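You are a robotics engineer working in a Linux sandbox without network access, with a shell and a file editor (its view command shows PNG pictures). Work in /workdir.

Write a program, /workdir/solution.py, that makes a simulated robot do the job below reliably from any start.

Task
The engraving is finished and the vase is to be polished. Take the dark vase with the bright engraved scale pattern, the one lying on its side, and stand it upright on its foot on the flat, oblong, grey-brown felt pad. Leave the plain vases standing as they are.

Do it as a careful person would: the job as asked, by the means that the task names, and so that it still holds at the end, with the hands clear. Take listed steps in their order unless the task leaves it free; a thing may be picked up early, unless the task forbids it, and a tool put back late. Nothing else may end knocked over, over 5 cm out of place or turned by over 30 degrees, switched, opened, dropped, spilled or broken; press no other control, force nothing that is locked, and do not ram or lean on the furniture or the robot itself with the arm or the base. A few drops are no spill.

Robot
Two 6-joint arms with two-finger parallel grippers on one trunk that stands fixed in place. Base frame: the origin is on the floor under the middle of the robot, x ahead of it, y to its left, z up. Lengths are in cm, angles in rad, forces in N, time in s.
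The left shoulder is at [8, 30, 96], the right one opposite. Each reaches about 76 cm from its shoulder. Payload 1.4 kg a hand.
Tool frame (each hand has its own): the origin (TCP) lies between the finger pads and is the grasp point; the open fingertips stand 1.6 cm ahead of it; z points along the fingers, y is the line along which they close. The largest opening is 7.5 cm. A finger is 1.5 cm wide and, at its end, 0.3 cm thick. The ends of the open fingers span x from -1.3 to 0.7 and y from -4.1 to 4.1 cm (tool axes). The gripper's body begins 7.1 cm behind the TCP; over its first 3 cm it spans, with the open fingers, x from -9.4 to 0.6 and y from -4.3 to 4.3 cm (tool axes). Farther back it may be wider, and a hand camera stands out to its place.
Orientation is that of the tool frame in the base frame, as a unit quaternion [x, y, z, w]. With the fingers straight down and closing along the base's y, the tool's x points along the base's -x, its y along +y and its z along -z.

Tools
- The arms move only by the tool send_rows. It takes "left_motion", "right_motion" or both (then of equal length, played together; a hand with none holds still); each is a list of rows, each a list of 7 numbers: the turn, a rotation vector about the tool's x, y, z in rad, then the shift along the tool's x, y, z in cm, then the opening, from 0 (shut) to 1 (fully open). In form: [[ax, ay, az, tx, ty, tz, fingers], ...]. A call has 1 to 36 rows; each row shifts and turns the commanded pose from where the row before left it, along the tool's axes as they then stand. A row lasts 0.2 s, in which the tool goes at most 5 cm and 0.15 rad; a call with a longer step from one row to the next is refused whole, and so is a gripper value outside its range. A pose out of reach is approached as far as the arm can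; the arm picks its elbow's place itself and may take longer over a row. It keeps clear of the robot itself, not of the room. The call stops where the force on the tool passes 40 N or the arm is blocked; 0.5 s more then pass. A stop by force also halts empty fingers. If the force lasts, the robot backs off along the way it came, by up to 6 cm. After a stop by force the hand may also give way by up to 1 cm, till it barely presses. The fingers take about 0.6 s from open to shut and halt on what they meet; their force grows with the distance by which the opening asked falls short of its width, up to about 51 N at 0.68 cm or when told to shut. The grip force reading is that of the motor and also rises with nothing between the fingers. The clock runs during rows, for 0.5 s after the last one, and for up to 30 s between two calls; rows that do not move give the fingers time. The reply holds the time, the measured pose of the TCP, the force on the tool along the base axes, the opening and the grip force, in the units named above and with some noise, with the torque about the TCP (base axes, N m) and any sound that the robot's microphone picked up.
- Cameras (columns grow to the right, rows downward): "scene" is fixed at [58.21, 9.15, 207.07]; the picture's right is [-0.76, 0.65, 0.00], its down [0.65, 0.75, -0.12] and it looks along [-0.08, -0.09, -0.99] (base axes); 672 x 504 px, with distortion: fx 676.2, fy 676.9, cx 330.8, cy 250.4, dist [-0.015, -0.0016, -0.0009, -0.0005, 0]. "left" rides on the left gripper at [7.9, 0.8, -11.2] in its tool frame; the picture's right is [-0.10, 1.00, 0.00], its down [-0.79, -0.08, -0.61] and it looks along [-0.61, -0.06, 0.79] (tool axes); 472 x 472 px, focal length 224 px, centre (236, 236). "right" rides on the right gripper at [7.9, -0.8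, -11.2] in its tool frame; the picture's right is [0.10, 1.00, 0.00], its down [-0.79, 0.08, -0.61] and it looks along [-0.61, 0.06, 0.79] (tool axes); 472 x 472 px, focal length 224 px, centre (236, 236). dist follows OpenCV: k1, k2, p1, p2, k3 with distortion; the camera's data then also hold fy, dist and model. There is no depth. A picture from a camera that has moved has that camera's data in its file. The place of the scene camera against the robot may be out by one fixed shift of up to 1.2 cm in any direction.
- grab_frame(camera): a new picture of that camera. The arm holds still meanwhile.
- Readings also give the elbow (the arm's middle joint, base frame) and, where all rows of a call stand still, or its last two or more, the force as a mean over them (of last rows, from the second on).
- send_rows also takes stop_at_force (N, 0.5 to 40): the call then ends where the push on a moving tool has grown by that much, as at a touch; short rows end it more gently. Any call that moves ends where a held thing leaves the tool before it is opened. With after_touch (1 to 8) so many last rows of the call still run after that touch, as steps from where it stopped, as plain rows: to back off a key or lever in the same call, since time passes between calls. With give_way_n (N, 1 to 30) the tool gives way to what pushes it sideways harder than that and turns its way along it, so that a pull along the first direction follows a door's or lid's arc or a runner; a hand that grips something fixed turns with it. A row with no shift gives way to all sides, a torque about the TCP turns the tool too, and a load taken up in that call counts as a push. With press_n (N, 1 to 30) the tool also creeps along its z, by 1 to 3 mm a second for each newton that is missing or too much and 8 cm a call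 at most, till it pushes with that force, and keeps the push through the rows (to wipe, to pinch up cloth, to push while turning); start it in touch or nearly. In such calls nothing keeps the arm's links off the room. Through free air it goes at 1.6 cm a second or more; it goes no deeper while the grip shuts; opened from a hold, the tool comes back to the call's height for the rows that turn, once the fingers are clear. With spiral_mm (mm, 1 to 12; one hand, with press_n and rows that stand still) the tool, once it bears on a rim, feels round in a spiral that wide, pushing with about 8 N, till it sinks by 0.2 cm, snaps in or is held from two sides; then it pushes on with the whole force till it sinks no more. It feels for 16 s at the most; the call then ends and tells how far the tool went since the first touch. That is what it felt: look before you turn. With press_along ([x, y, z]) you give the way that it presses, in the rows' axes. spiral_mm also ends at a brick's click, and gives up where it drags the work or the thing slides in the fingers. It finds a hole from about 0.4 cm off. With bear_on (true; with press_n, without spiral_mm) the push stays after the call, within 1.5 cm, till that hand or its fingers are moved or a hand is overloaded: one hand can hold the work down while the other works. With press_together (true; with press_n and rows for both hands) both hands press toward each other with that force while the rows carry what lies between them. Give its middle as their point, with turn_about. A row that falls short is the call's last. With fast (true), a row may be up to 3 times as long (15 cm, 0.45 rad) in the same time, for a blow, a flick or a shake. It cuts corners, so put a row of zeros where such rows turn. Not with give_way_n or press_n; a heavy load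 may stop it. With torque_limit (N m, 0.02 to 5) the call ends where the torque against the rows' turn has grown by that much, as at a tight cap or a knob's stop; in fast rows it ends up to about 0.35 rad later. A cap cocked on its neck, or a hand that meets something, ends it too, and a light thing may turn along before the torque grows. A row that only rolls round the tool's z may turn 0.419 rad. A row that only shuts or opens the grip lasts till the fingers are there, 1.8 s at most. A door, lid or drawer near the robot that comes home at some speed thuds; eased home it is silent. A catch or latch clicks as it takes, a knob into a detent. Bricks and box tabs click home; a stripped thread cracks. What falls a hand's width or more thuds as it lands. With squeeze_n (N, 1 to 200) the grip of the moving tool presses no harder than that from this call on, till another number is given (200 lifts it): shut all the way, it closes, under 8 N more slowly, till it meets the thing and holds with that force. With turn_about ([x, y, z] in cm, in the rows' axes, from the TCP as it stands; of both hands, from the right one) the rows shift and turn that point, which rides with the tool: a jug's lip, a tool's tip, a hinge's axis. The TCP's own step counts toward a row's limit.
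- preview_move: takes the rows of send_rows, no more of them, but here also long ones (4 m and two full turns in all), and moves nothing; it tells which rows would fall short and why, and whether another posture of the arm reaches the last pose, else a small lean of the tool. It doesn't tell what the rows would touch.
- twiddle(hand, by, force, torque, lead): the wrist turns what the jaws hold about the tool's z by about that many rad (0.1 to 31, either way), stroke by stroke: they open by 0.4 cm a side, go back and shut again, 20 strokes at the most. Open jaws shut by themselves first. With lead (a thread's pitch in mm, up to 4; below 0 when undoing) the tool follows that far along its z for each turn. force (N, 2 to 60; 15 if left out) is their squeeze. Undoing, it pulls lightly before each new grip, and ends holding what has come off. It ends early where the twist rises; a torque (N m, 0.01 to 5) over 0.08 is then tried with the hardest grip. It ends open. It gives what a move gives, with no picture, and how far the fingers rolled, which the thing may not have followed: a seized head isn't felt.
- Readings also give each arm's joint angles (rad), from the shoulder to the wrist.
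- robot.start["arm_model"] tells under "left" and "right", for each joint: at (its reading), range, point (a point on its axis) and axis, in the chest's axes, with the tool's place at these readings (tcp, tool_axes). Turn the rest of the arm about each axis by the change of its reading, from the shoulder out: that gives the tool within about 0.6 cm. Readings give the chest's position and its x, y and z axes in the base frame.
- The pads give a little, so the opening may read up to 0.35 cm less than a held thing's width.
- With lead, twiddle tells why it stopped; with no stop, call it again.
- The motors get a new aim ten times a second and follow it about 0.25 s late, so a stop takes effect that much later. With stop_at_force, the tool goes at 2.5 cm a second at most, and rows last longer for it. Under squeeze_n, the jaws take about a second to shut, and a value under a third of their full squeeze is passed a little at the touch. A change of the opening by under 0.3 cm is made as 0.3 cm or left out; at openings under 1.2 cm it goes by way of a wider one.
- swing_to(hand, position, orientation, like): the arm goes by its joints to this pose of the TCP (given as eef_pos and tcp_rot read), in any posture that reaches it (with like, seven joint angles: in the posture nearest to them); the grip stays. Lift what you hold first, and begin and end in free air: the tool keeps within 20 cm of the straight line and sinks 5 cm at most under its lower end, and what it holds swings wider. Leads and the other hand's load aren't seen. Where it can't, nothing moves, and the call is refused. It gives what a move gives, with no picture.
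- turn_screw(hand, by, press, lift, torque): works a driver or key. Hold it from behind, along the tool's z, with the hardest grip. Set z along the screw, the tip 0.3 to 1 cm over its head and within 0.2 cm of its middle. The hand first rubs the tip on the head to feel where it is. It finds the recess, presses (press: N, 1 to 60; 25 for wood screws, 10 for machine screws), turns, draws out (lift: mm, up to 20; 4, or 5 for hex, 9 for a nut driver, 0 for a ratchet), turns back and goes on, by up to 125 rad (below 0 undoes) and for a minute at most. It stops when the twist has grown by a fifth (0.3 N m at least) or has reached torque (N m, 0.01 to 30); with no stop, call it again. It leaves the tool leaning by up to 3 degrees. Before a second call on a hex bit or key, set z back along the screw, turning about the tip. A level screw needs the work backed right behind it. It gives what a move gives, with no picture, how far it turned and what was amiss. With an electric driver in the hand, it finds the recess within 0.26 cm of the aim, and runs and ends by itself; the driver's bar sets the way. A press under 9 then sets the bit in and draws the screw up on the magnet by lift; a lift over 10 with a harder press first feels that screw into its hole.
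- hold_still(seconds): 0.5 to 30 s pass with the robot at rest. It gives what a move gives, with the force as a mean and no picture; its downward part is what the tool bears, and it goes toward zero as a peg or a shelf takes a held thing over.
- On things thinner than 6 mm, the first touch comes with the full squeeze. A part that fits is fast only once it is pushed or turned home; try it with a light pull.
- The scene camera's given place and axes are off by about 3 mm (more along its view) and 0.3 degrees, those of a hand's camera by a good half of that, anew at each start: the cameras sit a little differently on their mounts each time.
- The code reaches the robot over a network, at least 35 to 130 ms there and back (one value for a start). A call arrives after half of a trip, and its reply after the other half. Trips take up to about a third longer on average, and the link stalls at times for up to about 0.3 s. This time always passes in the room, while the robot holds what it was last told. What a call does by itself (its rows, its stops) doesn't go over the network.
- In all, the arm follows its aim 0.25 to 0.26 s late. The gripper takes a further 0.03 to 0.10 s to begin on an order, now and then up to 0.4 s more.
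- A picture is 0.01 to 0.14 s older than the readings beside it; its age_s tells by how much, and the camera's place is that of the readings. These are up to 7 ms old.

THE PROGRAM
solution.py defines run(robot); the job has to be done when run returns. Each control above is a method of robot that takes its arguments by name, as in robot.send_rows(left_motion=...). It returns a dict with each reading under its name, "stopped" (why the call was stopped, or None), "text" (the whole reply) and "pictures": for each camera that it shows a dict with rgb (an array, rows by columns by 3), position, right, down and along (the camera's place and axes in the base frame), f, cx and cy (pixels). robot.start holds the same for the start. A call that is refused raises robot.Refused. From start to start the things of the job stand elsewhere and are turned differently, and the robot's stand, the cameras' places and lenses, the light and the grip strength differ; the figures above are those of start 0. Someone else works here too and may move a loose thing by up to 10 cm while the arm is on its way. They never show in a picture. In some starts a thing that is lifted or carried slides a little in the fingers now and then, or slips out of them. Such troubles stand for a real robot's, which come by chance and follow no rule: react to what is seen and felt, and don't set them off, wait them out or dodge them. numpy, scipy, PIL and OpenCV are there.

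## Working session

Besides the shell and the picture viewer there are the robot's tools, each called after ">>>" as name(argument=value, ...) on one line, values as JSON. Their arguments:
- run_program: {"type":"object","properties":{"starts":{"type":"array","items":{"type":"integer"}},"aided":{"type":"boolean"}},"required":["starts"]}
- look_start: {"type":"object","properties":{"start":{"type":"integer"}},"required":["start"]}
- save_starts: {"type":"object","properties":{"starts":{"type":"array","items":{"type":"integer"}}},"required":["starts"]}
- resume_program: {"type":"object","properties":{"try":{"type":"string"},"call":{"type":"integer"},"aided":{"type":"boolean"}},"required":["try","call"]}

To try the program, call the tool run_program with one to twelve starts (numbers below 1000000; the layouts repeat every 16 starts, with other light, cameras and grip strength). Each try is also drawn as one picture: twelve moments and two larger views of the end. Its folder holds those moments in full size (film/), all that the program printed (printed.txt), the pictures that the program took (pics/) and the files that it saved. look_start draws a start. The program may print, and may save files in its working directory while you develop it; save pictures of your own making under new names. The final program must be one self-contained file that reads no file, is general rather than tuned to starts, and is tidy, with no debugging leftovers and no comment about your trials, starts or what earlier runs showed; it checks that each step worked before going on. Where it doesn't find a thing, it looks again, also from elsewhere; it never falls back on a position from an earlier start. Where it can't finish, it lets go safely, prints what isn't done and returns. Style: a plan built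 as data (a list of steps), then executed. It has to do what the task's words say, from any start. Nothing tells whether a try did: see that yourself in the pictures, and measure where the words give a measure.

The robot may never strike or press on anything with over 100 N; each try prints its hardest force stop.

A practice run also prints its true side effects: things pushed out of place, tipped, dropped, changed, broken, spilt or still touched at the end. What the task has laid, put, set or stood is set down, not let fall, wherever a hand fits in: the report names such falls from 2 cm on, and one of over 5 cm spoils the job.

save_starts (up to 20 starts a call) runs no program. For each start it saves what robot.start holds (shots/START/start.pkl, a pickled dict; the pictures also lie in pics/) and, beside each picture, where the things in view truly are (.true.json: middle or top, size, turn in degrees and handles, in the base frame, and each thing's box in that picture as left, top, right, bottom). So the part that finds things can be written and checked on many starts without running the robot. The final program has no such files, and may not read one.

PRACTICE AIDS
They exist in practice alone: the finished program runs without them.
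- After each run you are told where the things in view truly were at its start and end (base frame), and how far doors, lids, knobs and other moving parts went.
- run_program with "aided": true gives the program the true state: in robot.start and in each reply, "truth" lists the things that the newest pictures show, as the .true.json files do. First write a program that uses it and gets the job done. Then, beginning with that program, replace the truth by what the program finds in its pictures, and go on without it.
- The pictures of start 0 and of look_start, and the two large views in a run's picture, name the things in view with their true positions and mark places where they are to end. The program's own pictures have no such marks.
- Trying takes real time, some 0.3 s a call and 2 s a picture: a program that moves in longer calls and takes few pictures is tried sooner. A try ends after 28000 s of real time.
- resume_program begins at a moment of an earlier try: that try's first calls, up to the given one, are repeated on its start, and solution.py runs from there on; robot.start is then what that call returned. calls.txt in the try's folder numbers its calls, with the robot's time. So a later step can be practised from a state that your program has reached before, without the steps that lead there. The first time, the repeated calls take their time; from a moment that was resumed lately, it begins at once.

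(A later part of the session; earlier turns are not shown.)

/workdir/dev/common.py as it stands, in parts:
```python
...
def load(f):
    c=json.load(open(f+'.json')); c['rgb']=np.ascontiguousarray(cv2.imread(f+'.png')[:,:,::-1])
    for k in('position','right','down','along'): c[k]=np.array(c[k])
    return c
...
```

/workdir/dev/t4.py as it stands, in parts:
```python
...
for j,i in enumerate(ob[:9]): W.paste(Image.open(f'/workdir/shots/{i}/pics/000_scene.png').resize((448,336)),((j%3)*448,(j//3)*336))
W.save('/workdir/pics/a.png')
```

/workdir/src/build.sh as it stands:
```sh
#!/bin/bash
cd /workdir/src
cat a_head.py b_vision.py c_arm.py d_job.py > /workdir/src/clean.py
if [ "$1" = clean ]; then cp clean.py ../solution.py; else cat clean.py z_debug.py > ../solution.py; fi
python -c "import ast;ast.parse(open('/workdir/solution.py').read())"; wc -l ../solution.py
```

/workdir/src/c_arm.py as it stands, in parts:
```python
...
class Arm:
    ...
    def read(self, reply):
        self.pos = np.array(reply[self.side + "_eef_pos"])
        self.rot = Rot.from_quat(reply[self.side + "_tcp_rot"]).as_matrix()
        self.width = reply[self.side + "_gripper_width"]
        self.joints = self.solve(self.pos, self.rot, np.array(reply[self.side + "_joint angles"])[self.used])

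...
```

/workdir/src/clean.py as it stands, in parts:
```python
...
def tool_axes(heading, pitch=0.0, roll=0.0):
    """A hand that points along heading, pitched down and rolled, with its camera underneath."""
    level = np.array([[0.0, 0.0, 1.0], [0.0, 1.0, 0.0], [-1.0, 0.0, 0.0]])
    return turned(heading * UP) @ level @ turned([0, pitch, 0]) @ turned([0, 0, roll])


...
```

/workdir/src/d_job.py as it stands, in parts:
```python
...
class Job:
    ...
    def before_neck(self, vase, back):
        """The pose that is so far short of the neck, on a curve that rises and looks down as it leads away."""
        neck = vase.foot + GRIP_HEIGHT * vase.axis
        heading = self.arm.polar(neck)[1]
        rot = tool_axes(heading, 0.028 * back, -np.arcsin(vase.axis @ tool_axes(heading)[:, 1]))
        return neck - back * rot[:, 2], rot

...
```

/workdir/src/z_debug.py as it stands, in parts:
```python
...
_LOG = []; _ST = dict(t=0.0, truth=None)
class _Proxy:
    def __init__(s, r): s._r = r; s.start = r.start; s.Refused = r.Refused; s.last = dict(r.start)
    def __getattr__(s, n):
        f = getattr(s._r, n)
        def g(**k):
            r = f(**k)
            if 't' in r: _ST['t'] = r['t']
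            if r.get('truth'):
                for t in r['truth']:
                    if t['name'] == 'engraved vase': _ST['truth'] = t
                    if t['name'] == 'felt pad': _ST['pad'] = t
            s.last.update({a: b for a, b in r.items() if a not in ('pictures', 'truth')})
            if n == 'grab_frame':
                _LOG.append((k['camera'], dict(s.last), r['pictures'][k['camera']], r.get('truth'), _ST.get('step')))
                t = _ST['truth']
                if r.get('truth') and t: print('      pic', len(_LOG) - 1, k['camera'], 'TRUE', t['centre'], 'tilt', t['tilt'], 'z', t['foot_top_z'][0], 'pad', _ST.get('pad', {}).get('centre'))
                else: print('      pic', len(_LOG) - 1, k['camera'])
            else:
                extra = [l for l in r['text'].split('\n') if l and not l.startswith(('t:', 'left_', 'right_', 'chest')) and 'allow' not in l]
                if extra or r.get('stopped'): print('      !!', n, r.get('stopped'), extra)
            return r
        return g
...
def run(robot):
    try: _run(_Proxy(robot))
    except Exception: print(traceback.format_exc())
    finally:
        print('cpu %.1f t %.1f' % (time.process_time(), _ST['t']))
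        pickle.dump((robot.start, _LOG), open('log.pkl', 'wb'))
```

>>> run_program(starts=[6], aided=true)

```text
start 6: the program ran to its end; ended at 67 s after 48 calls; force stops 0; side effects: none; picture: runs/011_start6/film.png
truly, at the start (base frame, cm): engraved vase middle [61.4, 5.6, 92.3], turned -105.0 degrees; felt pad middle [65.1, -14.8, 73.1]; earphone case middle [78.3, 25.3, 73.2], turned -162.0 degrees; earphone case lid middle [79.2, 22.8, 73.7], turned to 28.0 degrees (shut 0.0, open 100.0)
truly, at the end (base frame, cm): engraved vase middle [65.4, -14.2, 94.2], turned -123.0 degrees; felt pad middle [65.0, -14.8, 73.1]
truly, parts that move: earphone case lid turns from 0 (shut) to 100 (open) degrees: 28 at the start, 28 to 28 on the way, 28 at the end
4.4, 96.5] tilt 1 z 76.2 pad [65.1, -14.8, 73.1]
      fit ('1.55', array([ 65.67, -13.26,  77.25]), array([-0.  , -0.03,  1.  ])) [1.55 1.54 1.54 0.89]
      held h 28.53 neck [-0.01 -0.03 -0.19] axis [0.04 1.63]
      pic 17 scene TRUE [65.2, -14.4, 96.5] tilt 1 z 76.2 pad [65.1, -14.8, 73.1]
      pad 0.49 [ 65.11 -14.36  74.  ]
      mouth 0.79 [ 65.38 -14.39  76.72] near [ 65.18 -14.19  76.72]
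      dest [ 65.11 -14.36  74.  ] offset [0.4 0. ] foot [ 65.38 -14.39  76.72]
== set_down
    t44.9 r to [ 65.72 -14.13 103.85] r 61.8 err [-0.02 -0.16  0.63] rot [ 0.1 -0.6 -0. ] strain [-1 15 18 -7 -6  1] load 8.7 borne 8.6 w 4.91 elb 1.76/1.76
    t46.5 r to [ 65.72 -14.13 103.48] r 61.8 err [-0.1   0.13 -0.01] rot [-0.1 -0.3  0.1] strain [ 0 15 11  1 -7 -1] load 8.7 borne 8.4 w 4.91 elb 1.78/1.78
    t48.1 r to [ 65.72 -14.13 102.47] r 61.8 err [ 0.08 -0.04  0.96] rot [-0.  -1.4  0.1] strain [-2 22 17  3 -6 -5] load 8.7 borne 8.2 w 4.91 elb 1.78/1.78
    t51.0 r to [ 65.72 -14.13 103.43] r 61.8 err [ 0.24  0.18 -0.37] rot [-0.1 -0.2 -0. ] strain [  1 -29  -1  24  -4  -3] load 0.0 borne -0.6 w 4.91 elb 1.75/1.75
== let_go
    fingers 0.72 5.41 [ 65.96 -13.94 102.96]
    fingers 1.00 7.5 [ 65.96 -13.93 102.96]
== withdraw
    t59.1 r to [ 58.23 -15.98 103.81] r 54.1 err [ 0.04  0.02 -0.25] rot [0.1 0.2 0.1] strain [ -4 -17   7  12  -6  -2] load 0.0 borne -0.4 w 7.50 elb 2.04/2.04
    t64.3 r to [ 46.68 -19.07 112.56] r 42.1 err [-0.04  0.05 -0.13] rot [ 0.1  0.4 -0.2] strain [-1  4 -6  7 -3 -3] load 0.0 borne -0.2 w 7.50 elb 1.56/1.56
== survey
    t65.5 l to [ 28.21  18.51 114.  ] r 25.0 err [ 0.04 -0.07  0.11] rot [-0.1 -0.4  0.3] strain [-6  2  0  5 -5  1] load 0.0 borne -0.3 w 7.50 elb 1.75/1.75
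    t66.6 r to [ 28.21 -18.51 114.  ] r 25.0 err [0.13 0.06 0.46] rot [ 0.1 -1.1 -0.3] strain [-4  4  6 10 -5  2] load 0.0 borne -0.7 w 7.50 elb 1.74/1.74
      pic 18 left TRUE [65.4, -14.2, 94.2] tilt 1 z 73.8 pad [65.0, -14.8, 73.1]
      fit ('1.51', array([ 66.32, -15.99,  72.55]), array([ 0.07, -0.04,  1.  ])) [1.51 1.41 1.31 0.53]
      pic 19 right TRUE [65.4, -14.2, 94.2] tilt 1 z 73.8 pad [65.0, -14.8, 73.1]
      fit ('1.61', array([ 65.35, -15.01,  73.37]), array([ 0.04, -0.  ,  1.  ])) [1.61 1.32 1.3 ]
      pic 20 scene TRUE [65.4, -14.2, 94.2] tilt 1 z 73.8 pad [65.0, -14.8, 73.1]
      pad 0.50 [ 65.11 -14.36  74.  ]
      mouth 0.84 [ 65.35 -14.81  72.1 ] near [ 65.35 -15.01  72.1 ]
The engraved vase stands upright on the felt pad.
cpu 6.7 t 66.6
```

View /workdir/runs/011_start6/film.png

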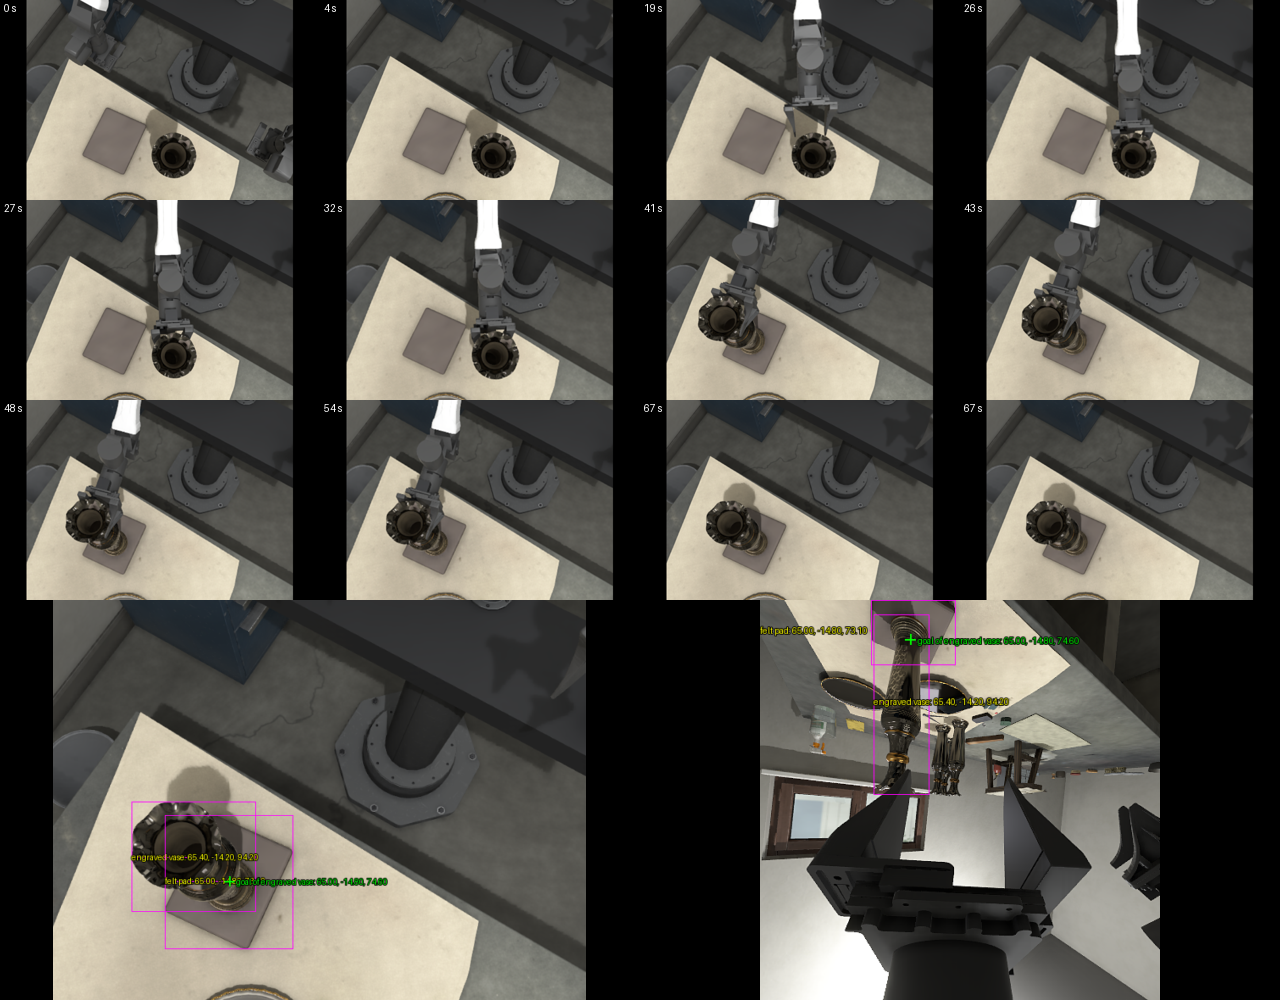

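```bash
cd /workdir; head -82 runs/011_start6/printed.txt | cut -c1-190
```

```text
== survey
    t1.5 l to [ 28.21  18.51 114.  ] r 25.0 err [ 0.25 -0.23  0.39] rot [ 0.5 -1.1  0.2] strain [ 3 -1  5 15 12  6] load 0.0 borne -0.9 w 7.50 elb 1.74/1.75
    t2.9 r to [ 28.21 -18.51 114.  ] r 25.0 err [0.16 0.11 0.41] rot [-0.3 -1.1 -0.1] strain [ 4  3  4 12  8  3] load 0.0 borne -0.8 w 7.50 elb 1.75/1.75
      pic 0 left TRUE [61.4, 5.6, 92.3] tilt 0 z 72.1 pad [65.1, -14.8, 73.1]
      fit ('1.69', array([60.07,  4.94, 71.29]), array([ 0.09, -0.01,  1.  ])) [1.69 1.41 1.39 0.51]
      pic 1 right TRUE [61.4, 5.6, 92.3] tilt 0 z 72.1 pad [65.1, -14.8, 73.1]
      fit ('1.52', array([61.52,  5.12, 71.37]), array([0.09, 0.03, 1.  ])) [1.52 1.27 1.17]
      pic 2 scene TRUE [61.4, 5.6, 92.3] tilt 0 z 72.1 pad [65.1, -14.8, 73.1]
      pad 0.65 [ 65.15 -14.76  74.  ]
      mouth 0.99 [61.67  5.34 72.1 ] near [60.07  4.94 72.1 ]
== face
    t5.5 l to [ 31.01  30.   114.  ] r 25.0 err [0.23 0.03 0.19] rot [-0.2 -0.5 -0.1] strain [-1 -3  3  9 -3 -1] load 0.0 borne -0.5 w 7.50 elb 1.75/1.75
    t7.2 r to [ 45.09  -5.19 119.22] r 46.3 err [-0.3  -0.38 -0.22] rot [ 0.2 -1.2  0.4] strain [  3  22 -34  19  -2  -5] load 0.0 borne -0.6 w 7.50 elb 0.45/0.46
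      pic 3 right TRUE [61.4, 5.6, 92.3] tilt 0 z 72.1 pad [65.1, -14.8, 73.1]
      fit ('1.71', array([60.57,  5.28, 71.47]), array([0.06, 0.02, 1.  ])) [1.71 1.66 1.66 1.65]
== reach
    t13.5 r to [ 49.07  -2.57 108.7 ] r 51.1 err [0.01 0.37 0.52] rot [-0.4 -0.5 -0. ] strain [-1 -5  2 -7 -1  1] load 0.0 borne 0.3 w 7.50 elb 1.51/1.51
      pic 4 right TRUE [61.4, 5.6, 92.3] tilt 0 z 72.1 pad [65.1, -14.8, 73.1]
      fit ('1.61', array([60.62,  5.37, 72.28]), array([0.06, 0.01, 1.  ])) [1.61 1.6  1.59 1.58]
    t16.7 r to [ 52.68  -0.35 104.78] r 55.3 err [ 0.04 -0.13 -0.07] rot [0.5 0.3 0.2] strain [ -3  11  11 -18  -4   1] load 0.0 borne 0.4 w 7.50 elb 1.71/1.71
      pic 5 right TRUE [61.4, 5.6, 92.3] tilt 0 z 72.1 pad [65.1, -14.8, 73.1]
      fit ('1.67', array([60.63,  5.65, 72.37]), array([0.08, 0.02, 1.  ])) [1.67 1.66 1.63 1.63]
    t19.2 r to [ 56.25   1.95 102.65] r 59.5 err [-0.07 -0.02 -0.01] rot [0.1 0.1 0.1] strain [ -4  14  -8 -18  -7   2] load 0.0 borne 0.7 w 7.50 elb 1.69/1.69
      pic 6 right TRUE [61.4, 5.6, 92.3] tilt 0 z 72.1 pad [65.1, -14.8, 73.1]
      fit ('1.46', array([59.3 ,  4.13, 72.48]), array([0.09, 0.05, 0.99])) [1.46 1.45 1.45 1.43]
    t21.2 r to [ 58.21   3.19 101.48] r 61.9 err [-0.09  0.21  0.16] rot [-0.5 -0.5  0.2] strain [  0  14 -10  -8   0  -7] load 0.0 borne 0.3 w 7.50 elb 1.69/1.69
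      pic 7 right TRUE [61.4, 5.6, 92.3] tilt 0 z 72.1 pad [65.1, -14.8, 73.1]
      fit ('1.54', array([60.79,  6.05, 72.59]), array([ 0.04, -0.  ,  1.  ])) [1.54 1.48 1.48 1.47]
    t24.1 r to [ 62.01   5.92 101.16] r 66.5 err [-0.09  0.03  0.02] rot [-0.1 -0.1 -0.1] strain [  2  16 -14  -7   5   3] load 0.0 borne 0.3 w 7.50 elb 1.51/1.51
      pic 8 right TRUE [61.4, 5.6, 92.3] tilt 0 z 72.1 pad [65.1, -14.8, 73.1]
      fit ('1.49', array([60.9 ,  6.54, 72.62]), array([ 0.03, -0.02,  1.  ])) [1.49 1.47 1.47 1.43]
== grip
    fingers 0.00 4.93 [ 61.96   6.01 101.17]
      pic 9 right TRUE [61.4, 5.6, 92.3] tilt 0 z 72.1 pad [65.1, -14.8, 73.1]
      fit ('1.33', array([60.98,  6.4 , 72.64]), array([ 0.03, -0.02,  1.  ])) [1.33 1.3  1.3  1.3 ]
      held h 28.55 neck [-0.   -0.05 -0.22] axis [0.02 1.07]
      pic 10 scene TRUE [61.4, 5.6, 92.3] tilt 0 z 72.1 pad [65.1, -14.8, 73.1]
      pad 0.66 [ 65.15 -14.76  74.  ]
      mouth 0.88 [61.56  5.21 72.1 ] near [61.96  6.01 72.1 ]
== lift
    t29.4 r to [ 61.96   6.01 101.17] r 66.5 err [0.01 0.09 0.44] rot [ 0.1 -0.7  0.1] strain [ 0 14 -5  7 -1 -6] load 7.7 borne 7.4 w 4.91 elb 1.51/1.51
    t31.8 r to [ 61.96   6.01 105.57] r 66.5 err [ 0.25 -0.1  -0.5 ] rot [ 0.2 -0.1 -0.1] strain [  0 -22  -9  24  -5  -4] load 8.7 borne 8.1 w 4.91 elb 1.45/1.45
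    t33.1 r to [ 61.96   6.01 105.57] r 66.5 err [-0.05  0.11 -0.  ] rot [-0.1 -0.1  0.2] strain [  2 -23  -9  26  -4   0] load 8.7 borne 8.1 w 4.91 elb 1.45/1.44
      pic 11 right TRUE [61.4, 5.8, 96.1] tilt 0 z 75.8 pad [65.1, -14.8, 73.1]
      fit ('1.28', array([61.54,  6.87, 77.06]), array([ 0.01, -0.03,  1.  ])) [1.28 1.27 1.27 1.22]
      held h 28.53 neck [-0.   -0.04 -0.18] axis [0.31 1.07]
== carry
      dest [ 65.15 -14.76  74.  ] offset [0.77 0.01] foot [61.56  5.21 72.1 ]
    t36.5 r to [ 63.97  -4.68 105.55] r 63.3 err [-0.12 -0.01  0.3 ] rot [-0.3  0.1 -0.2] strain [ -2 -14   9  -6   3   0] load 8.7 borne 8.9 w 4.91 elb 1.64/1.64
      pic 12 right TRUE [63.2, -4.9, 96.5] tilt 1 z 76.3 pad [65.1, -14.8, 73.1]
      fit ('1.50', array([63.36, -4.16, 77.31]), array([ 0.01, -0.02,  1.  ])) [1.5  1.5  1.48 1.48]
      held h 28.55 neck [-0.01 -0.08 -0.24] axis [0.08 1.41]
      pic 13 scene TRUE [63.3, -4.8, 96.8] tilt 1 z 76.5 pad [65.1, -14.8, 73.1]
      pad 0.42 [ 65.59 -15.12  74.  ]
      mouth 0.76 [63.52 -4.79 76.78] near [63.32 -5.39 76.78]
      dest [ 65.59 -15.12  74.  ] offset [ 0.35 -0.  ] foot [63.52 -4.79 76.78]
    t40.1 r to [ 65.93 -15.07 105.57] r 61.8 err [ 0.09 -0.02  0.18] rot [ 0.3 -0.5  0.1] strain [ -4 -16  11  -2  -3   2] load 8.7 borne 8.7 w 4.91 elb 1.73/1.73
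      pic 14 right TRUE [65.5, -15.1, 96.5] tilt 1 z 76.1 pad [65.1, -14.8, 73.1]
      fit ('1.51', array([ 66.04, -14.19,  77.17]), array([-0.01, -0.04,  1.  ])) [1.51 1.49 1.49 1.49]
      held h 28.60 neck [-0.   -0.09 -0.18] axis [0.08 1.54]
      pic 15 scene TRUE [65.5, -15.1, 96.5] tilt 1 z 76.1 pad [65.1, -14.8, 73.1]
      pad 0.50 [ 65.11 -14.36  74.  ]
      mouth 0.78 [ 65.48 -15.14  76.63] near [ 65.68 -15.14  76.63]
      dest [ 65.11 -14.36  74.  ] offset [ 0.54 -0.  ] foot [ 65.48 -15.14  76.63]
    t42.1 r to [ 65.65 -14.31 105.62] r 61.7 err [0.07 0.18 0.15] rot [-0.1 -0.3 -0. ] strain [ -1 -19  16  14  -6  -3] load 8.7 borne 8.1 w 4.91 elb 1.73/1.73
      pic 16 right TRUE [65.2, -14.4, 96.5] tilt 1 z 76.2 pad [65.1, -14.8, 73.1]
      fit ('1.55', array([ 65.67, -13.26,  77.25]), array([-0.  , -0.03,  1.  ])) [1.55 1.54 1.54 0.89]
      held h 28.53 neck [-0.01 -0.03 -0.19] axis [0.04 1.63]
      pic 17 scene TRUE [65.2, -14.4, 96.5] tilt 1 z 76.2 pad [65.1, -14.8, 73.1]
      pad 0.49 [ 65.11 -14.36  74.  ]
      mouth 0.79 [ 65.38 -14.39  76.72] near [ 65.18 -14.19  76.72]
      dest [ 65.11 -14.36  74.  ] offset [0.4 0. ] foot [ 65.38 -14.39  76.72]
== set_down
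    t44.9 r to [ 65.72 -14.13 103.85] r 61.8 err [-0.02 -0.16  0.63] rot [ 0.1 -0.6 -0. ] strain [-1 15 18 -7 -6  1] load 8.7 borne 8.6 w 4.91 elb 1.76/1.76
    t46.5 r to [ 65.72 -14.13 103.48] r 61.8 err [-0.1   0.13 -0.01] rot [-0.1 -0.3  0.1] strain [ 0 15 11  1 -7 -1] load 8.7 borne 8.4 w 4.91 elb 1.78/1.78
    t48.1 r to [ 65.72 -14.13 102.47] r 61.8 err [ 0.08 -0.04  0.96] rot [-0.  -1.4  0.1] strain [-2 22 17  3 -6 -5] load 8.7 borne 8.2 w 4.91 elb 1.78/1.78
    t51.0 r to [ 65.72 -14.13 103.43] r 61.8 err [ 0.24  0.18 -0.37] rot [-0.1 -0.2 -0. ] strain [  1 -29  -1  24  -4  -3] load 0.0 borne -0.6 w 4.91 elb 1.75/1.75
== let_go
    fingers 0.72 5.41 [ 65.96 -13.94 102.96]
    fingers 1.00 7.5 [ 65.96 -13.93 102.96]
== withdraw
    t59.1 r to [ 58.23 -15.98 103.81] r 54.1 err [ 0.04  0.02 -0.25] rot [0.1 0.2 0.1] strain [ -4 -17   7  12  -6  -2] load 0.0 borne -0.4 w 7.50 elb 2.04/2.04
```

```bash
cd /workdir/src
python - <<'EOF'
s=open('z_debug.py').read()
s=s.replace("print(","_print(").replace("_print(traceback.format_exc())","print(traceback.format_exc())")
s=s.replace("class _Proxy:","""import builtins
_F = open('debug.txt', 'w')
def _print(*a): builtins.print(*a, file=_F, flush=True)
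def print(*a): builtins.print(*a); _print('>>>', *a)
class _Proxy:""")
open('z_debug.py','w').write(s)
s=open('d_job.py').read()
s=s.replace("rot = tool_axes(heading, 0.028 * back,","rot = tool_axes(heading, min(0.028 * back, 0.5),")
open('d_job.py','w').write(s)
EOF
./build.sh
```

```text
816 ../solution.py
```

>>> run_program(starts=[0,1,2,3,4,5,7,9], aided=true)

```text
start 0: the program ran to its end; ended at 50 s after 38 calls; force stops 0; side effects: none; picture: runs/012_start0/film.png
truly, at the start (base frame, cm): engraved vase middle [59.8, 16.4, 92.3], turned -58.0 degrees; felt pad middle [65.1, -14.8, 73.1]; earphone case ring middle [75.1, 24.9, 72.9], turned to -0.0 degrees (shut 0.0, open 75.0); earphone case middle [78.3, 25.3, 73.2], turned -162.0 degrees; earphone case lid middle [79.2, 22.8, 73.7], turned to 28.0 degrees (shut 0.0, open 100.0)
truly, at the end (base frame, cm): engraved vase middle [59.5, 16.2, 92.3], turned -66.0 degrees; felt pad middle [65.1, -14.8, 73.1]
truly, parts that move: earphone case ring turns from 0 (shut) to 75 (open) degrees: -0 at the start, -0 to -0 on the way, -0 at the end; earphone case lid turns from 0 (shut) to 100 (open) degrees: 28 at the start, 28 to 28 on the way, 28 at the end
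could not lift it: the vase is lost from sight
Not done: the engraved vase does not stand on the felt pad.

start 1: the program ran to its end; ended at 125 s after 92 calls; force stops 0; side effects: none; picture: runs/012_start1/film.png
truly, at the start (base frame, cm): engraved vase middle [68.8, 21.3, 92.3], turned -85.0 degrees; felt pad middle [65.1, -19.8, 73.1]; earphone case middle [78.3, 20.4, 73.2], turned -162.0 degrees; earphone case lid middle [79.2, 17.8, 73.7], turned to 28.0 degrees (shut 0.0, open 100.0)
truly, at the end (base frame, cm): engraved vase middle [65.6, -21.0, 94.2], turned -121.0 degrees; felt pad middle [65.1, -19.8, 73.1]
truly, parts that move: earphone case lid turns from 0 (shut) to 100 (open) degrees: 28 at the start, 28 to 28 on the way, 28 at the end; earphone case lid turns from 0 (shut) to 100 (open) degrees: 28 at the start, 28 to 28 on the way, 28 at the end; earphone case lid turns from 0 (shut) to 100 (open) degrees: -0 at the start, -0 to -0 on the way, -0 at the end
The engraved vase stands upright on the felt pad.

start 2: the program ran to its end; ended at 68 s after 54 calls; force stops 0; side effects: none; picture: runs/012_start2/film.png
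truly, at the start (base frame, cm): engraved vase middle [53.6, 7.7, 92.3], turned -86.0 degrees; felt pad middle [60.1, -19.8, 73.1]; earphone case middle [73.3, 20.3, 73.2], turned -162.0 degrees; earphone case lid middle [74.2, 17.8, 73.7], turned to 28.0 degrees (shut 0.0, open 100.0); bit of red wax middle [79.4, 27.7, 72.4], turned -90.0 degrees; earphone case middle [80.9, 36.8, 73.1], turned -140.0 degrees
truly, at the end (base frame, cm): engraved vase middle [60.5, -19.9, 94.2], turned -115.0 degrees; felt pad middle [60.1, -19.8, 73.1]
truly, parts that move: earphone case lid turns from 0 (shut) to 100 (open) degrees: 28 at the start, 28 to 28 on the way, 28 at the end
The engraved vase stands upright on the felt pad.

start 3: the program ran to its end; ended at 69 s after 55 calls; force stops 0; side effects: none; picture: runs/012_start3/film.png
truly, at the start (base frame, cm): engraved vase middle [57.8, 16.7, 92.3], turned 79.0 degrees; felt pad middle [65.1, -14.8, 73.1]; earphone case middle [78.3, 25.3, 73.2], turned -162.0 degrees; earphone case lid middle [79.2, 22.8, 73.7], turned to 28.0 degrees (shut 0.0, open 100.0)
truly, at the end (base frame, cm): engraved vase middle [65.7, -14.4, 94.2], turned 53.0 degrees; felt pad middle [65.0, -14.8, 73.1]
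truly, parts that move: earphone case lid turns from 0 (shut) to 100 (open) degrees: 28 at the start, 28 to 28 on the way, 28 at the end
The engraved vase stands upright on the felt pad.

start 4: the program ran to its end; ended at 64 s after 49 calls; force stops 0; side effects: none; picture: runs/012_start4/film.png
truly, at the start (base frame, cm): engraved vase middle [52.5, 12.6, 92.3], turned 59.0 degrees; felt pad middle [60.1, -19.8, 73.1]; earphone case middle [73.3, 20.3, 73.2], turned -162.0 degrees; earphone case lid middle [74.2, 17.8, 73.7], turned to 28.0 degrees (shut 0.0, open 100.0)
truly, at the end (base frame, cm): engraved vase middle [60.2, -19.7, 94.2], turned 26.0 degrees; felt pad middle [60.0, -19.8, 73.1]
truly, parts that move: earphone case lid turns from 0 (shut) to 100 (open) degrees: 28 at the start, 28 to 28 on the way, 28 at the end
The engraved vase stands upright on the felt pad.

start 5: the program ran to its end; ended at 64 s after 46 calls; force stops 0; side effects: none; picture: runs/012_start5/film.png
truly, at the start (base frame, cm): engraved vase middle [61.5, 2.1, 92.3], turned -68.0 degrees; felt pad middle [65.1, -19.8, 73.1]; earphone case middle [78.3, 20.3, 73.2], turned -162.0 degrees; earphone case lid middle [79.2, 17.8, 73.7], turned to 28.0 degrees (shut 0.0, open 100.0)
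truly, at the end (base frame, cm): engraved vase middle [65.9, -19.3, 94.2], turned -91.0 degrees; felt pad middle [65.1, -19.8, 73.1]
truly, parts that move: earphone case lid turns from 0 (shut) to 100 (open) degrees: 28 at the start, 28 to 28 on the way, 28 at the end
The engraved vase stands upright on the felt pad.

start 7: the program ran to its end; ended at 45 s after 33 calls; force stops 0; side effects: none; picture: runs/012_start7/film.png
truly, at the start (base frame, cm): engraved vase middle [69.0, 8.7, 92.3], turned 126.0 degrees; felt pad middle [65.1, -14.8, 73.1]; earphone case middle [78.3, 25.3, 73.2], turned -162.0 degrees; earphone case lid middle [79.2, 22.8, 73.7], turned to 28.0 degrees (shut 0.0, open 100.0)
truly, at the end (base frame, cm): engraved vase middle [68.6, 8.7, 92.4], turned 129.0 degrees; felt pad middle [65.1, -14.8, 73.1]
truly, parts that move: earphone case lid turns from 0 (shut) to 100 (open) degrees: 28 at the start, 28 to 28 on the way, 28 at the end
could not lift it: the vase is lost from sight
Not done: the engraved vase does not stand on the felt pad.

start 9: the program ran to its end; ended at 82 s after 62 calls; force stops 0; side effects: none; picture: runs/012_start9/film.png
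truly, at the start (base frame, cm): engraved vase middle [75.9, 14.3, 92.3], turned -91.0 degrees; felt pad middle [70.1, -9.8, 73.1]; earphone case ring middle [80.1, 29.9, 72.9], turned to -0.0 degrees (shut 0.0, open 75.0)
truly, at the end (base frame, cm): engraved vase middle [68.6, -9.1, 94.2], turned -110.0 degrees; felt pad middle [70.1, -9.8, 73.1]
truly, parts that move: earphone case ring turns from 0 (shut) to 75 (open) degrees: -0 at the start, -0 to -0 on the way, -0 at the end; earphone case lid turns from 0 (shut) to 100 (open) degrees: 28 at the start, 28 to 28 on the way, 28 at the end
The engraved vase stands upright on the felt pad.
```

```bash
cd /workdir; for s in 0 7; do echo "#### $s"; sed -n '/== face/,$p' runs/012_start$s/debug.txt | cut -c1-200; done
```

```text
#### 0
== face
    t8.4 l to [ 31.    30.01 114.  ] r 25.0 err [-0.02  0.    0.02] rot [-0.2  0.1  0.2] strain [-4 -1  3 -3 -6  1] load 0.0 borne 0.1 w 7.50 elb 1.75/1.75
    t9.6 r to [ 42.06   1.06 113.64] r 47.6 err [-0.16 -0.35 -0.49] rot [0.2 1.  0.1] strain [  3   4 -11 -12   0  -1] load 0.0 borne 0.7 w 7.50 elb 1.46/1.47
      pic 6 right TRUE [59.8, 16.4, 92.3] tilt 0 z 72.1 pad [65.1, -14.8, 73.1]
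      fit ('1.66', array([59.76, 16.04, 72.13]), array([ 0.03, -0.01,  1.  ])) [1.66 1.66 1.64 1.64]
== reach
    t12.6 r to [ 48.53   5.54 109.34] r 55.4 err [-0.02  0.16  0.05] rot [-0.1 -0.4  0. ] strain [ -5  13 -14  -2  -4   3] load 0.0 borne 0.3 w 7.50 elb 1.28/1.28
      pic 7 right TRUE [59.8, 16.4, 92.3] tilt 0 z 72.1 pad [65.1, -14.8, 73.1]
      fit ('1.65', array([59.13, 15.79, 72.26]), array([0.05, 0.  , 1.  ])) [1.65 1.59 1.57 1.54]
    t15.8 r to [ 51.83   8.58 104.78] r 59.9 err [-0.04  0.1   0.2 ] rot [-0.2 -0.3 -0.2] strain [ 0 14  3 -8 -1 -1] load 0.0 borne 0.1 w 7.50 elb 1.47/1.47
      pic 8 right TRUE [59.8, 16.4, 92.3] tilt 0 z 72.1 pad [65.1, -14.8, 73.1]
      fit ('1.36', array([58.97, 16.04, 72.19]), array([0.05, 0.01, 1.  ])) [1.36 1.36 1.34 1.33]
    t18.1 r to [ 54.57  11.18 102.53] r 63.7 err [-0.12  0.   -0.22] rot [ 0.2  0.5 -0. ] strain [  0  14  -9 -17  -3   4] load 0.0 borne 0.7 w 7.50 elb 1.46/1.45
      pic 9 right TRUE [59.8, 16.4, 92.3] tilt 0 z 72.1 pad [65.1, -14.8, 73.1]
      fit ('1.49', array([58.63, 16.01, 72.41]), array([0.06, 0.01, 1.  ])) [1.49 1.49 1.48 1.48]
    t20.5 r to [ 56.93  13.45 101.52] r 66.9 err [0.07 0.09 0.49] rot [-0.2 -0.8 -0. ] strain [ 3 16 -5 -8  1 -1] load 0.0 borne 0.2 w 7.50 elb 1.37/1.37
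    t21.6 r to [ 56.93  13.45 101.52] r 66.9 err [-0.09  0.04 -0.18] rot [-0.3  0.1 -0. ] strain [ 3 15  3 13  8  3] load 0.0 borne -0.7 w 7.50 elb 1.38/1.37
      pic 10 right TRUE [59.8, 16.4, 92.3] tilt 0 z 72.1 pad [65.1, -14.8, 73.1]
      fit ('1.62', array([58.84, 16.41, 72.44]), array([ 0.04, -0.  ,  1.  ])) [1.62 1.62 1.61 1.61]
    t24.4 r to [ 60.08  16.32 101.01] r 71.2 err [-0.06 -0.03 -0.13] rot [0.3 0.5 0.1] strain [  1  17  -9 -16   2   3] load 0.0 borne 0.5 w 7.50 elb 1.17/1.18
      pic 11 right TRUE [59.8, 16.4, 92.3] tilt 0 z 72.1 pad [65.1, -14.8, 73.1]
      fit ('1.66', array([59.01, 16.52, 72.49]), array([ 0.03, -0.01,  1.  ])) [1.66 1.64 1.64 1.64]
== grip
    fingers 0.00 4.94 [ 60.03  16.36 101.06]
      pic 12 right TRUE [59.8, 16.4, 92.3] tilt 0 z 72.1 pad [65.1, -14.8, 73.1]
      fit ('1.55', array([59.06, 16.5 , 72.53]), array([ 0.03, -0.01,  1.  ])) [1.55 1.55 1.53 1.52]
      held h 28.55 neck [-0.   -0.02 -0.07] axis [0.4  1.36]
      pic 13 scene TRUE [59.8, 16.4, 92.3] tilt 0 z 72.1 pad [65.1, -14.8, 73.1]
      pad 0.63 [ 65.46 -13.92  74.  ]
      mouth 0.93 [60.03 16.76 72.1 ] near [60.03 16.36 72.1 ]
== lift
    t29.8 r to [ 60.03  16.36 101.06] r 71.2 err [0.05 0.04 0.56] rot [-0.  -0.9  0. ] strain [ 2 14 -4  8  4  1] load 7.7 borne 7.4 w 4.86 elb 1.17/1.17
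    t32.7 r to [ 60.03  16.36 105.46] r 71.2 err [0.09 0.   0.63] rot [ 0.1 -0.6 -0.2] strain [ 3 -8  5  6  2  1] load 8.7 borne 8.5 w 5.52 elb 1.08/1.08
    t34.0 r to [ 60.03  16.36 105.46] r 71.2 err [0.02 0.06 0.6 ] rot [-0.2 -0.8  0.3] strain [ 4  1 15 -4  0 -1] load 8.7 borne 8.6 w 5.52 elb 1.09/1.09
    t35.4 r to [ 60.03  16.36 105.46] r 71.2 err [-0.01  0.03  0.02] rot [-0.  -0.1 -0.1] strain [ 3 11 15 11  4 -1] load 8.7 borne 8.0 w 5.52 elb 1.10/1.10
      pic 14 right TRUE [59.9, 16.6, 92.6] tilt 2 z 72.2 pad [65.1, -14.8, 73.1]
      fit None [0.7  0.61 0.55 0.54]
      pic 15 right TRUE [59.9, 16.6, 92.6] tilt 2 z 72.2 pad [65.1, -14.8, 73.1]
      fit None [0.75 0.74 0.56 0.55]
>>> could not lift it: the vase is lost from sight
== make_safe
== let_go
    fingers 0.80 6.01 [ 60.04  16.26 104.79]
    fingers 1.00 7.5 [ 60.04  16.26 104.79]
== withdraw
    t44.4 r to [ 53.98  11.04 105.76] r 63.1 err [ 0.09  0.01 -0.1 ] rot [-0.2 -0.4 -0. ] strain [ -1 -16   3  16   0  -1] load 0.0 borne -0.5 w 7.50 elb 1.53/1.52
    t49.7 r to [ 44.94   3.26 114.66] r 51.2 err [-0.04 -0.19 -0.2 ] rot [ 0.3  0.4 -0.3] strain [  3  12 -16  14  -1   2] load 0.0 borne -0.4 w 7.50 elb 1.01/1.00
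>>> Not done: the engraved vase does not stand on the felt pad.
cpu 5.9 t 49.7
#### 7
== face
    t5.1 r to [ 30.99 -29.99 114.  ] r 25.0 err [0.19 0.03 0.2 ] rot [-0.  -0.5 -0.1] strain [-2 -2  3  8  0  1] load 0.0 borne -0.5 w 7.49 elb 1.75/1.75
    t6.2 l to [ 46.5   15.82 113.64] r 42.9 err [-0.28  0.09 -0.57] rot [-0.2  1.1 -0. ] strain [ -2   2 -10 -11  -5  -2] load 0.0 borne 0.7 w 7.49 elb 1.64/1.64
      pic 3 left TRUE [69.0, 8.7, 92.3] tilt 0 z 72.1 pad [65.1, -14.8, 73.1]
      fit ('1.66', array([68.69,  9.53, 71.07]), array([ 0.06, -0.04,  1.  ])) [1.66 1.65 1.64 1.63]
== reach
    t9.3 l to [ 55.49  13.46 108.22] r 52.2 err [0.03 0.04 0.01] rot [0.3 0.4 0.1] strain [  0   7   2 -24   2  -1] load 0.0 borne 1.0 w 7.49 elb 1.49/1.49
      pic 4 left TRUE [69.0, 8.7, 92.3] tilt 0 z 72.1 pad [65.1, -14.8, 73.1]
      fit ('1.64', array([68.79,  9.37, 71.7 ]), array([ 0.04, -0.03,  1.  ])) [1.64 1.64 1.62 1.62]
    t12.4 l to [ 59.11  12.18 104.22] r 56.0 err [ 0.05 -0.16  0.26] rot [ 0.1 -0.7 -0. ] strain [  1  14   5 -10   4   3] load 0.0 borne 0.2 w 7.49 elb 1.70/1.70
      pic 5 left TRUE [69.0, 8.7, 92.3] tilt 0 z 72.1 pad [65.1, -14.8, 73.1]
      fit ('1.45', array([68.67,  9.2 , 71.66]), array([ 0.04, -0.03,  1.  ])) [1.45 1.44 1.43 1.42]
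    t14.7 l to [ 62.54  10.76 101.99] r 59.7 err [-0.07 -0.03 -0.29] rot [-0.2  0.6  0. ] strain [  0  12  -7 -20  -3  -4] load 0.0 borne 0.8 w 7.49 elb 1.69/1.69
      pic 6 left TRUE [69.0, 8.7, 92.3] tilt 0 z 72.1 pad [65.1, -14.8, 73.1]
      fit ('1.63', array([68.51,  9.06, 71.92]), array([ 0.05, -0.03,  1.  ])) [1.63 1.61 1.61 1.6 ]
    t17.1 l to [ 65.64   9.58 101.04] r 63.0 err [-0.11  0.07 -0.02] rot [-0.1 -0.4 -0. ] strain [ -3  15 -22  -2  -4   4] load 0.0 borne 0.2 w 7.49 elb 1.64/1.64
      pic 7 left TRUE [69.0, 8.7, 92.3] tilt 0 z 72.1 pad [65.1, -14.8, 73.1]
      fit ('1.67', array([68.88,  9.04, 72.03]), array([ 0.03, -0.03,  1.  ])) [1.67 1.64 1.61 1.61]
    t19.7 l to [ 69.77   8.26 100.6 ] r 67.4 err [0.09 0.08 0.29] rot [-0.1 -0.6  0.2] strain [ -2  15 -20  -2  -5  -1] load 0.0 borne 0.2 w 7.49 elb 1.46/1.46
    t20.9 l to [ 69.77   8.26 100.6 ] r 67.4 err [-0.05 -0.3  -0.26] rot [ 0.4  0.4 -0.1] strain [-1 11 -2  4 -2  1] load 0.0 borne -0.2 w 7.49 elb 1.46/1.46
    t22.0 l to [ 69.77   8.26 100.6 ] r 67.4 err [-0.01  0.13 -0.26] rot [-0.3  0.   0.1] strain [ -2 -15   1  -1   0  -3] load 0.0 borne 0.1 w 7.49 elb 1.47/1.47
      pic 8 left TRUE [69.0, 8.7, 92.3] tilt 0 z 72.1 pad [65.1, -14.8, 73.1]
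      fit ('1.41', array([69.16,  8.9 , 72.21]), array([ 0.02, -0.02,  1.  ])) [1.41 1.37 1.37 1.29]
== grip
    fingers 0.00 5.09 [ 69.79   8.49 100.34]
      pic 9 left TRUE [68.9, 8.6, 92.3] tilt 0 z 72.1 pad [65.1, -14.8, 73.1]
      fit ('1.38', array([69.14,  8.92, 72.22]), array([ 0.02, -0.03,  1.  ])) [1.38 1.38 1.38 1.22]
      held h 28.13 neck [-0.   -0.35 -0.07] axis [-0.23  1.41]
      pic 10 scene TRUE [68.9, 8.6, 92.3] tilt 0 z 72.1 pad [65.1, -14.8, 73.1]
      pad 0.62 [ 64.84 -15.6   74.  ]
      mouth 0.86 [68.99  7.69 72.1 ] near [69.79  8.49 72.1 ]
== lift
    t27.3 l to [ 69.79   8.49 100.34] r 67.3 err [0.07 0.15 0.41] rot [-0.1 -0.6  0.2] strain [ 2 -9  1  8  1 -1] load 7.7 borne 7.5 w 5.09 elb 1.47/1.47
    t29.6 l to [ 69.79   8.49 104.74] r 67.3 err [ 0.15 -0.02 -0.6 ] rot [-0.   0.1  0. ] strain [  3 -25  -9  22   4   4] load 8.7 borne 8.3 w 5.52 elb 1.41/1.41
    t31.0 l to [ 69.79   8.49 104.74] r 67.3 err [-0.06  0.03  0.32] rot [-0.1 -0.2 -0. ] strain [  3 -19  -9  20   2   4] load 8.7 borne 8.3 w 5.52 elb 1.41/1.41
      pic 11 left TRUE [69.1, 8.6, 94.1] tilt 1 z 73.7 pad [65.1, -14.8, 73.1]
      fit None [0.48 0.47 0.44 0.42]
      pic 12 left TRUE [69.1, 8.6, 94.1] tilt 1 z 73.7 pad [65.1, -14.8, 73.1]
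      fit None [0.63 0.52 0.48 0.47]
>>> could not lift it: the vase is lost from sight
== make_safe
== let_go
    fingers 0.80 6.02 [ 69.58   8.51 104.04]
    fingers 1.00 7.49 [ 69.58   8.52 104.05]
== withdraw
    t39.8 l to [ 62.    11.07 105.05] r 59.1 err [ 0.04 -0.04 -0.11] rot [ 0.1 -0.3 -0.1] strain [  3 -15   0  22   6   2] load 0.0 borne -0.7 w 7.49 elb 1.76/1.76
    t45.2 l to [ 50.67  14.88 113.94] r 47.2 err [-0.12  0.12 -0.44] rot [ 0.   1.1 -0.1] strain [ 0  3 -7  8  0  4] load 0.0 borne -0.3 w 7.49 elb 1.28/1.28
>>> Not done: the engraved vase does not stand on the felt pad.
cpu 4.7 t 45.2
```

```bash
cd /workdir; cat > dev/pv.py <<'EOF'
"""pv.py run idx idx ... [; run idx ...] -> pics/a.png"""
import sys,pickle; sys.path.insert(0,'/workdir/src')
import numpy as np, cv2
ims=[]; L=None; S=472
for a in sys.argv[1:]:
    if a.startswith('S='): S=int(a[2:]); continue
    if not a.isdigit(): L=pickle.load(open(f'/workdir/runs/{a}/log.pkl','rb'))[1]; name=a; continue
    e=L[int(a)]; im=np.asarray(e[2]['rgb'])
    if e[0]!='scene': im=im[::-1,::-1]
    im=(255*(im/255.)**.7).astype(np.uint8)
    k=S/max(im.shape[:2]); im=cv2.resize(im,None,fx=k,fy=k,interpolation=cv2.INTER_AREA)
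    t=np.zeros((S,S,3),np.uint8); t[:im.shape[0],:im.shape[1]]=im[:S,:S]
    cv2.putText(t,f'{name[4:]} {a} {e[0]} {e[4]}',(4,14),0,.45,(255,255,0),1); ims.append(t)
c=1416//S
while len(ims)%c and len(ims)>c: ims.append(0*ims[0])
cv2.imwrite('/workdir/pics/a.png',np.vstack([np.hstack(ims[k:k+c]) for k in range(0,len(ims),c)])[:,:,::-1])
EOF
python dev/pv.py 012_start0 12 14 0 012_start7 9 11 10; sed -n '1,/== face/p' runs/012_start0/debug.txt | cut -c1-160; grep -h "held h" runs/012_start{1,2,3,4,5,9}/debug.txt | awk '{printf "%s ", $3} END {print ""}'; grep -H " w 5\.[1-9]" runs/012_start{1,2,3,4,5,9}/debug.txt | wc -l
```

```text
== survey
    t1.4 l to [ 28.2   18.52 114.  ] r 25.0 err [0.03 0.12 0.16] rot [-0.4 -0.1 -0.6] strain [ 3  0  6 -4 -5 -9] load 0.0 borne 0.0 w 7.50 elb 1.74/1.75
    t2.8 r to [ 28.21 -18.51 114.  ] r 25.0 err [0.21 0.1  0.38] rot [-0.4 -0.9 -0. ] strain [ 8 -1  7 10 12  5] load 0.0 borne -0.7 w 7.50 elb 1.74/1.75
      pic 0 left TRUE [59.8, 16.4, 92.3] tilt 0 z 72.1 pad [65.1, -14.8, 73.1]
      fit ('1.16', array([69.77, 14.36, 73.92]), array([0.02, 0.01, 1.  ])) [1.16 1.14 1.13 0.58]
      pic 1 right TRUE [59.8, 16.4, 92.3] tilt 0 z 72.1 pad [65.1, -14.8, 73.1]
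      fit ('1.49', array([59.97, 15.6 , 70.78]), array([0.11, 0.07, 0.99])) [1.49 1.32 1.29]
      pic 2 scene TRUE [59.8, 16.4, 92.3] tilt 0 z 72.1 pad [65.1, -14.8, 73.1]
      pad 0.62 [ 65.46 -13.92  74.  ]
      mouth 0.31 [72.77 15.16 72.1 ] near [69.77 14.36 72.1 ]
    t5.3 l to [ 30.99  30.57 114.  ] r 25.0 err [-0.01 -0.06 -0.01] rot [0.4 0.1 0.7] strain [ 0 -1  1 -2  8 13] load 0.0 borne 0.1 w 7.50 elb 1.75/1.75
    t6.4 r to [ 30.99 -30.56 114.  ] r 25.0 err [ 0.25 -0.04  0.18] rot [ 0.2 -0.5  0. ] strain [-1 -3  3  9 -3 -1] load 0.0 borne -0.6 w 7.50 elb 1.75/1.75
      pic 3 left TRUE [59.8, 16.4, 92.3] tilt 0 z 72.1 pad [65.1, -14.8, 73.1]
      fit None [0.62 0.49 0.44 0.23]
      pic 4 right TRUE [59.8, 16.4, 92.3] tilt 0 z 72.1 pad [65.1, -14.8, 73.1]
      fit ('1.25', array([64.61, 19.92, 70.48]), array([0.06, 0.03, 1.  ])) [1.25 1.24 1.21]
      pic 5 scene TRUE [59.8, 16.4, 92.3] tilt 0 z 72.1 pad [65.1, -14.8, 73.1]
      pad 0.62 [ 65.46 -13.92  74.  ]
      mouth 0.99 [60.01 16.52 72.1 ] near [64.61 19.92 72.1 ]
== face
28.51 28.61 28.63 28.62 28.62 28.58 28.53 28.50 28.99 28.99 28.66 28.68 28.64 28.64 28.66 28.70 28.28 28.43 28.82 28.80 29.08 29.06 29.04 28.76 28.70 28.68 28.61 28.74 28.69 28.37 28.57 28.63 28.70 29.10 29.02 28.99 29.04 28.92 28.84 28.87 
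34
```

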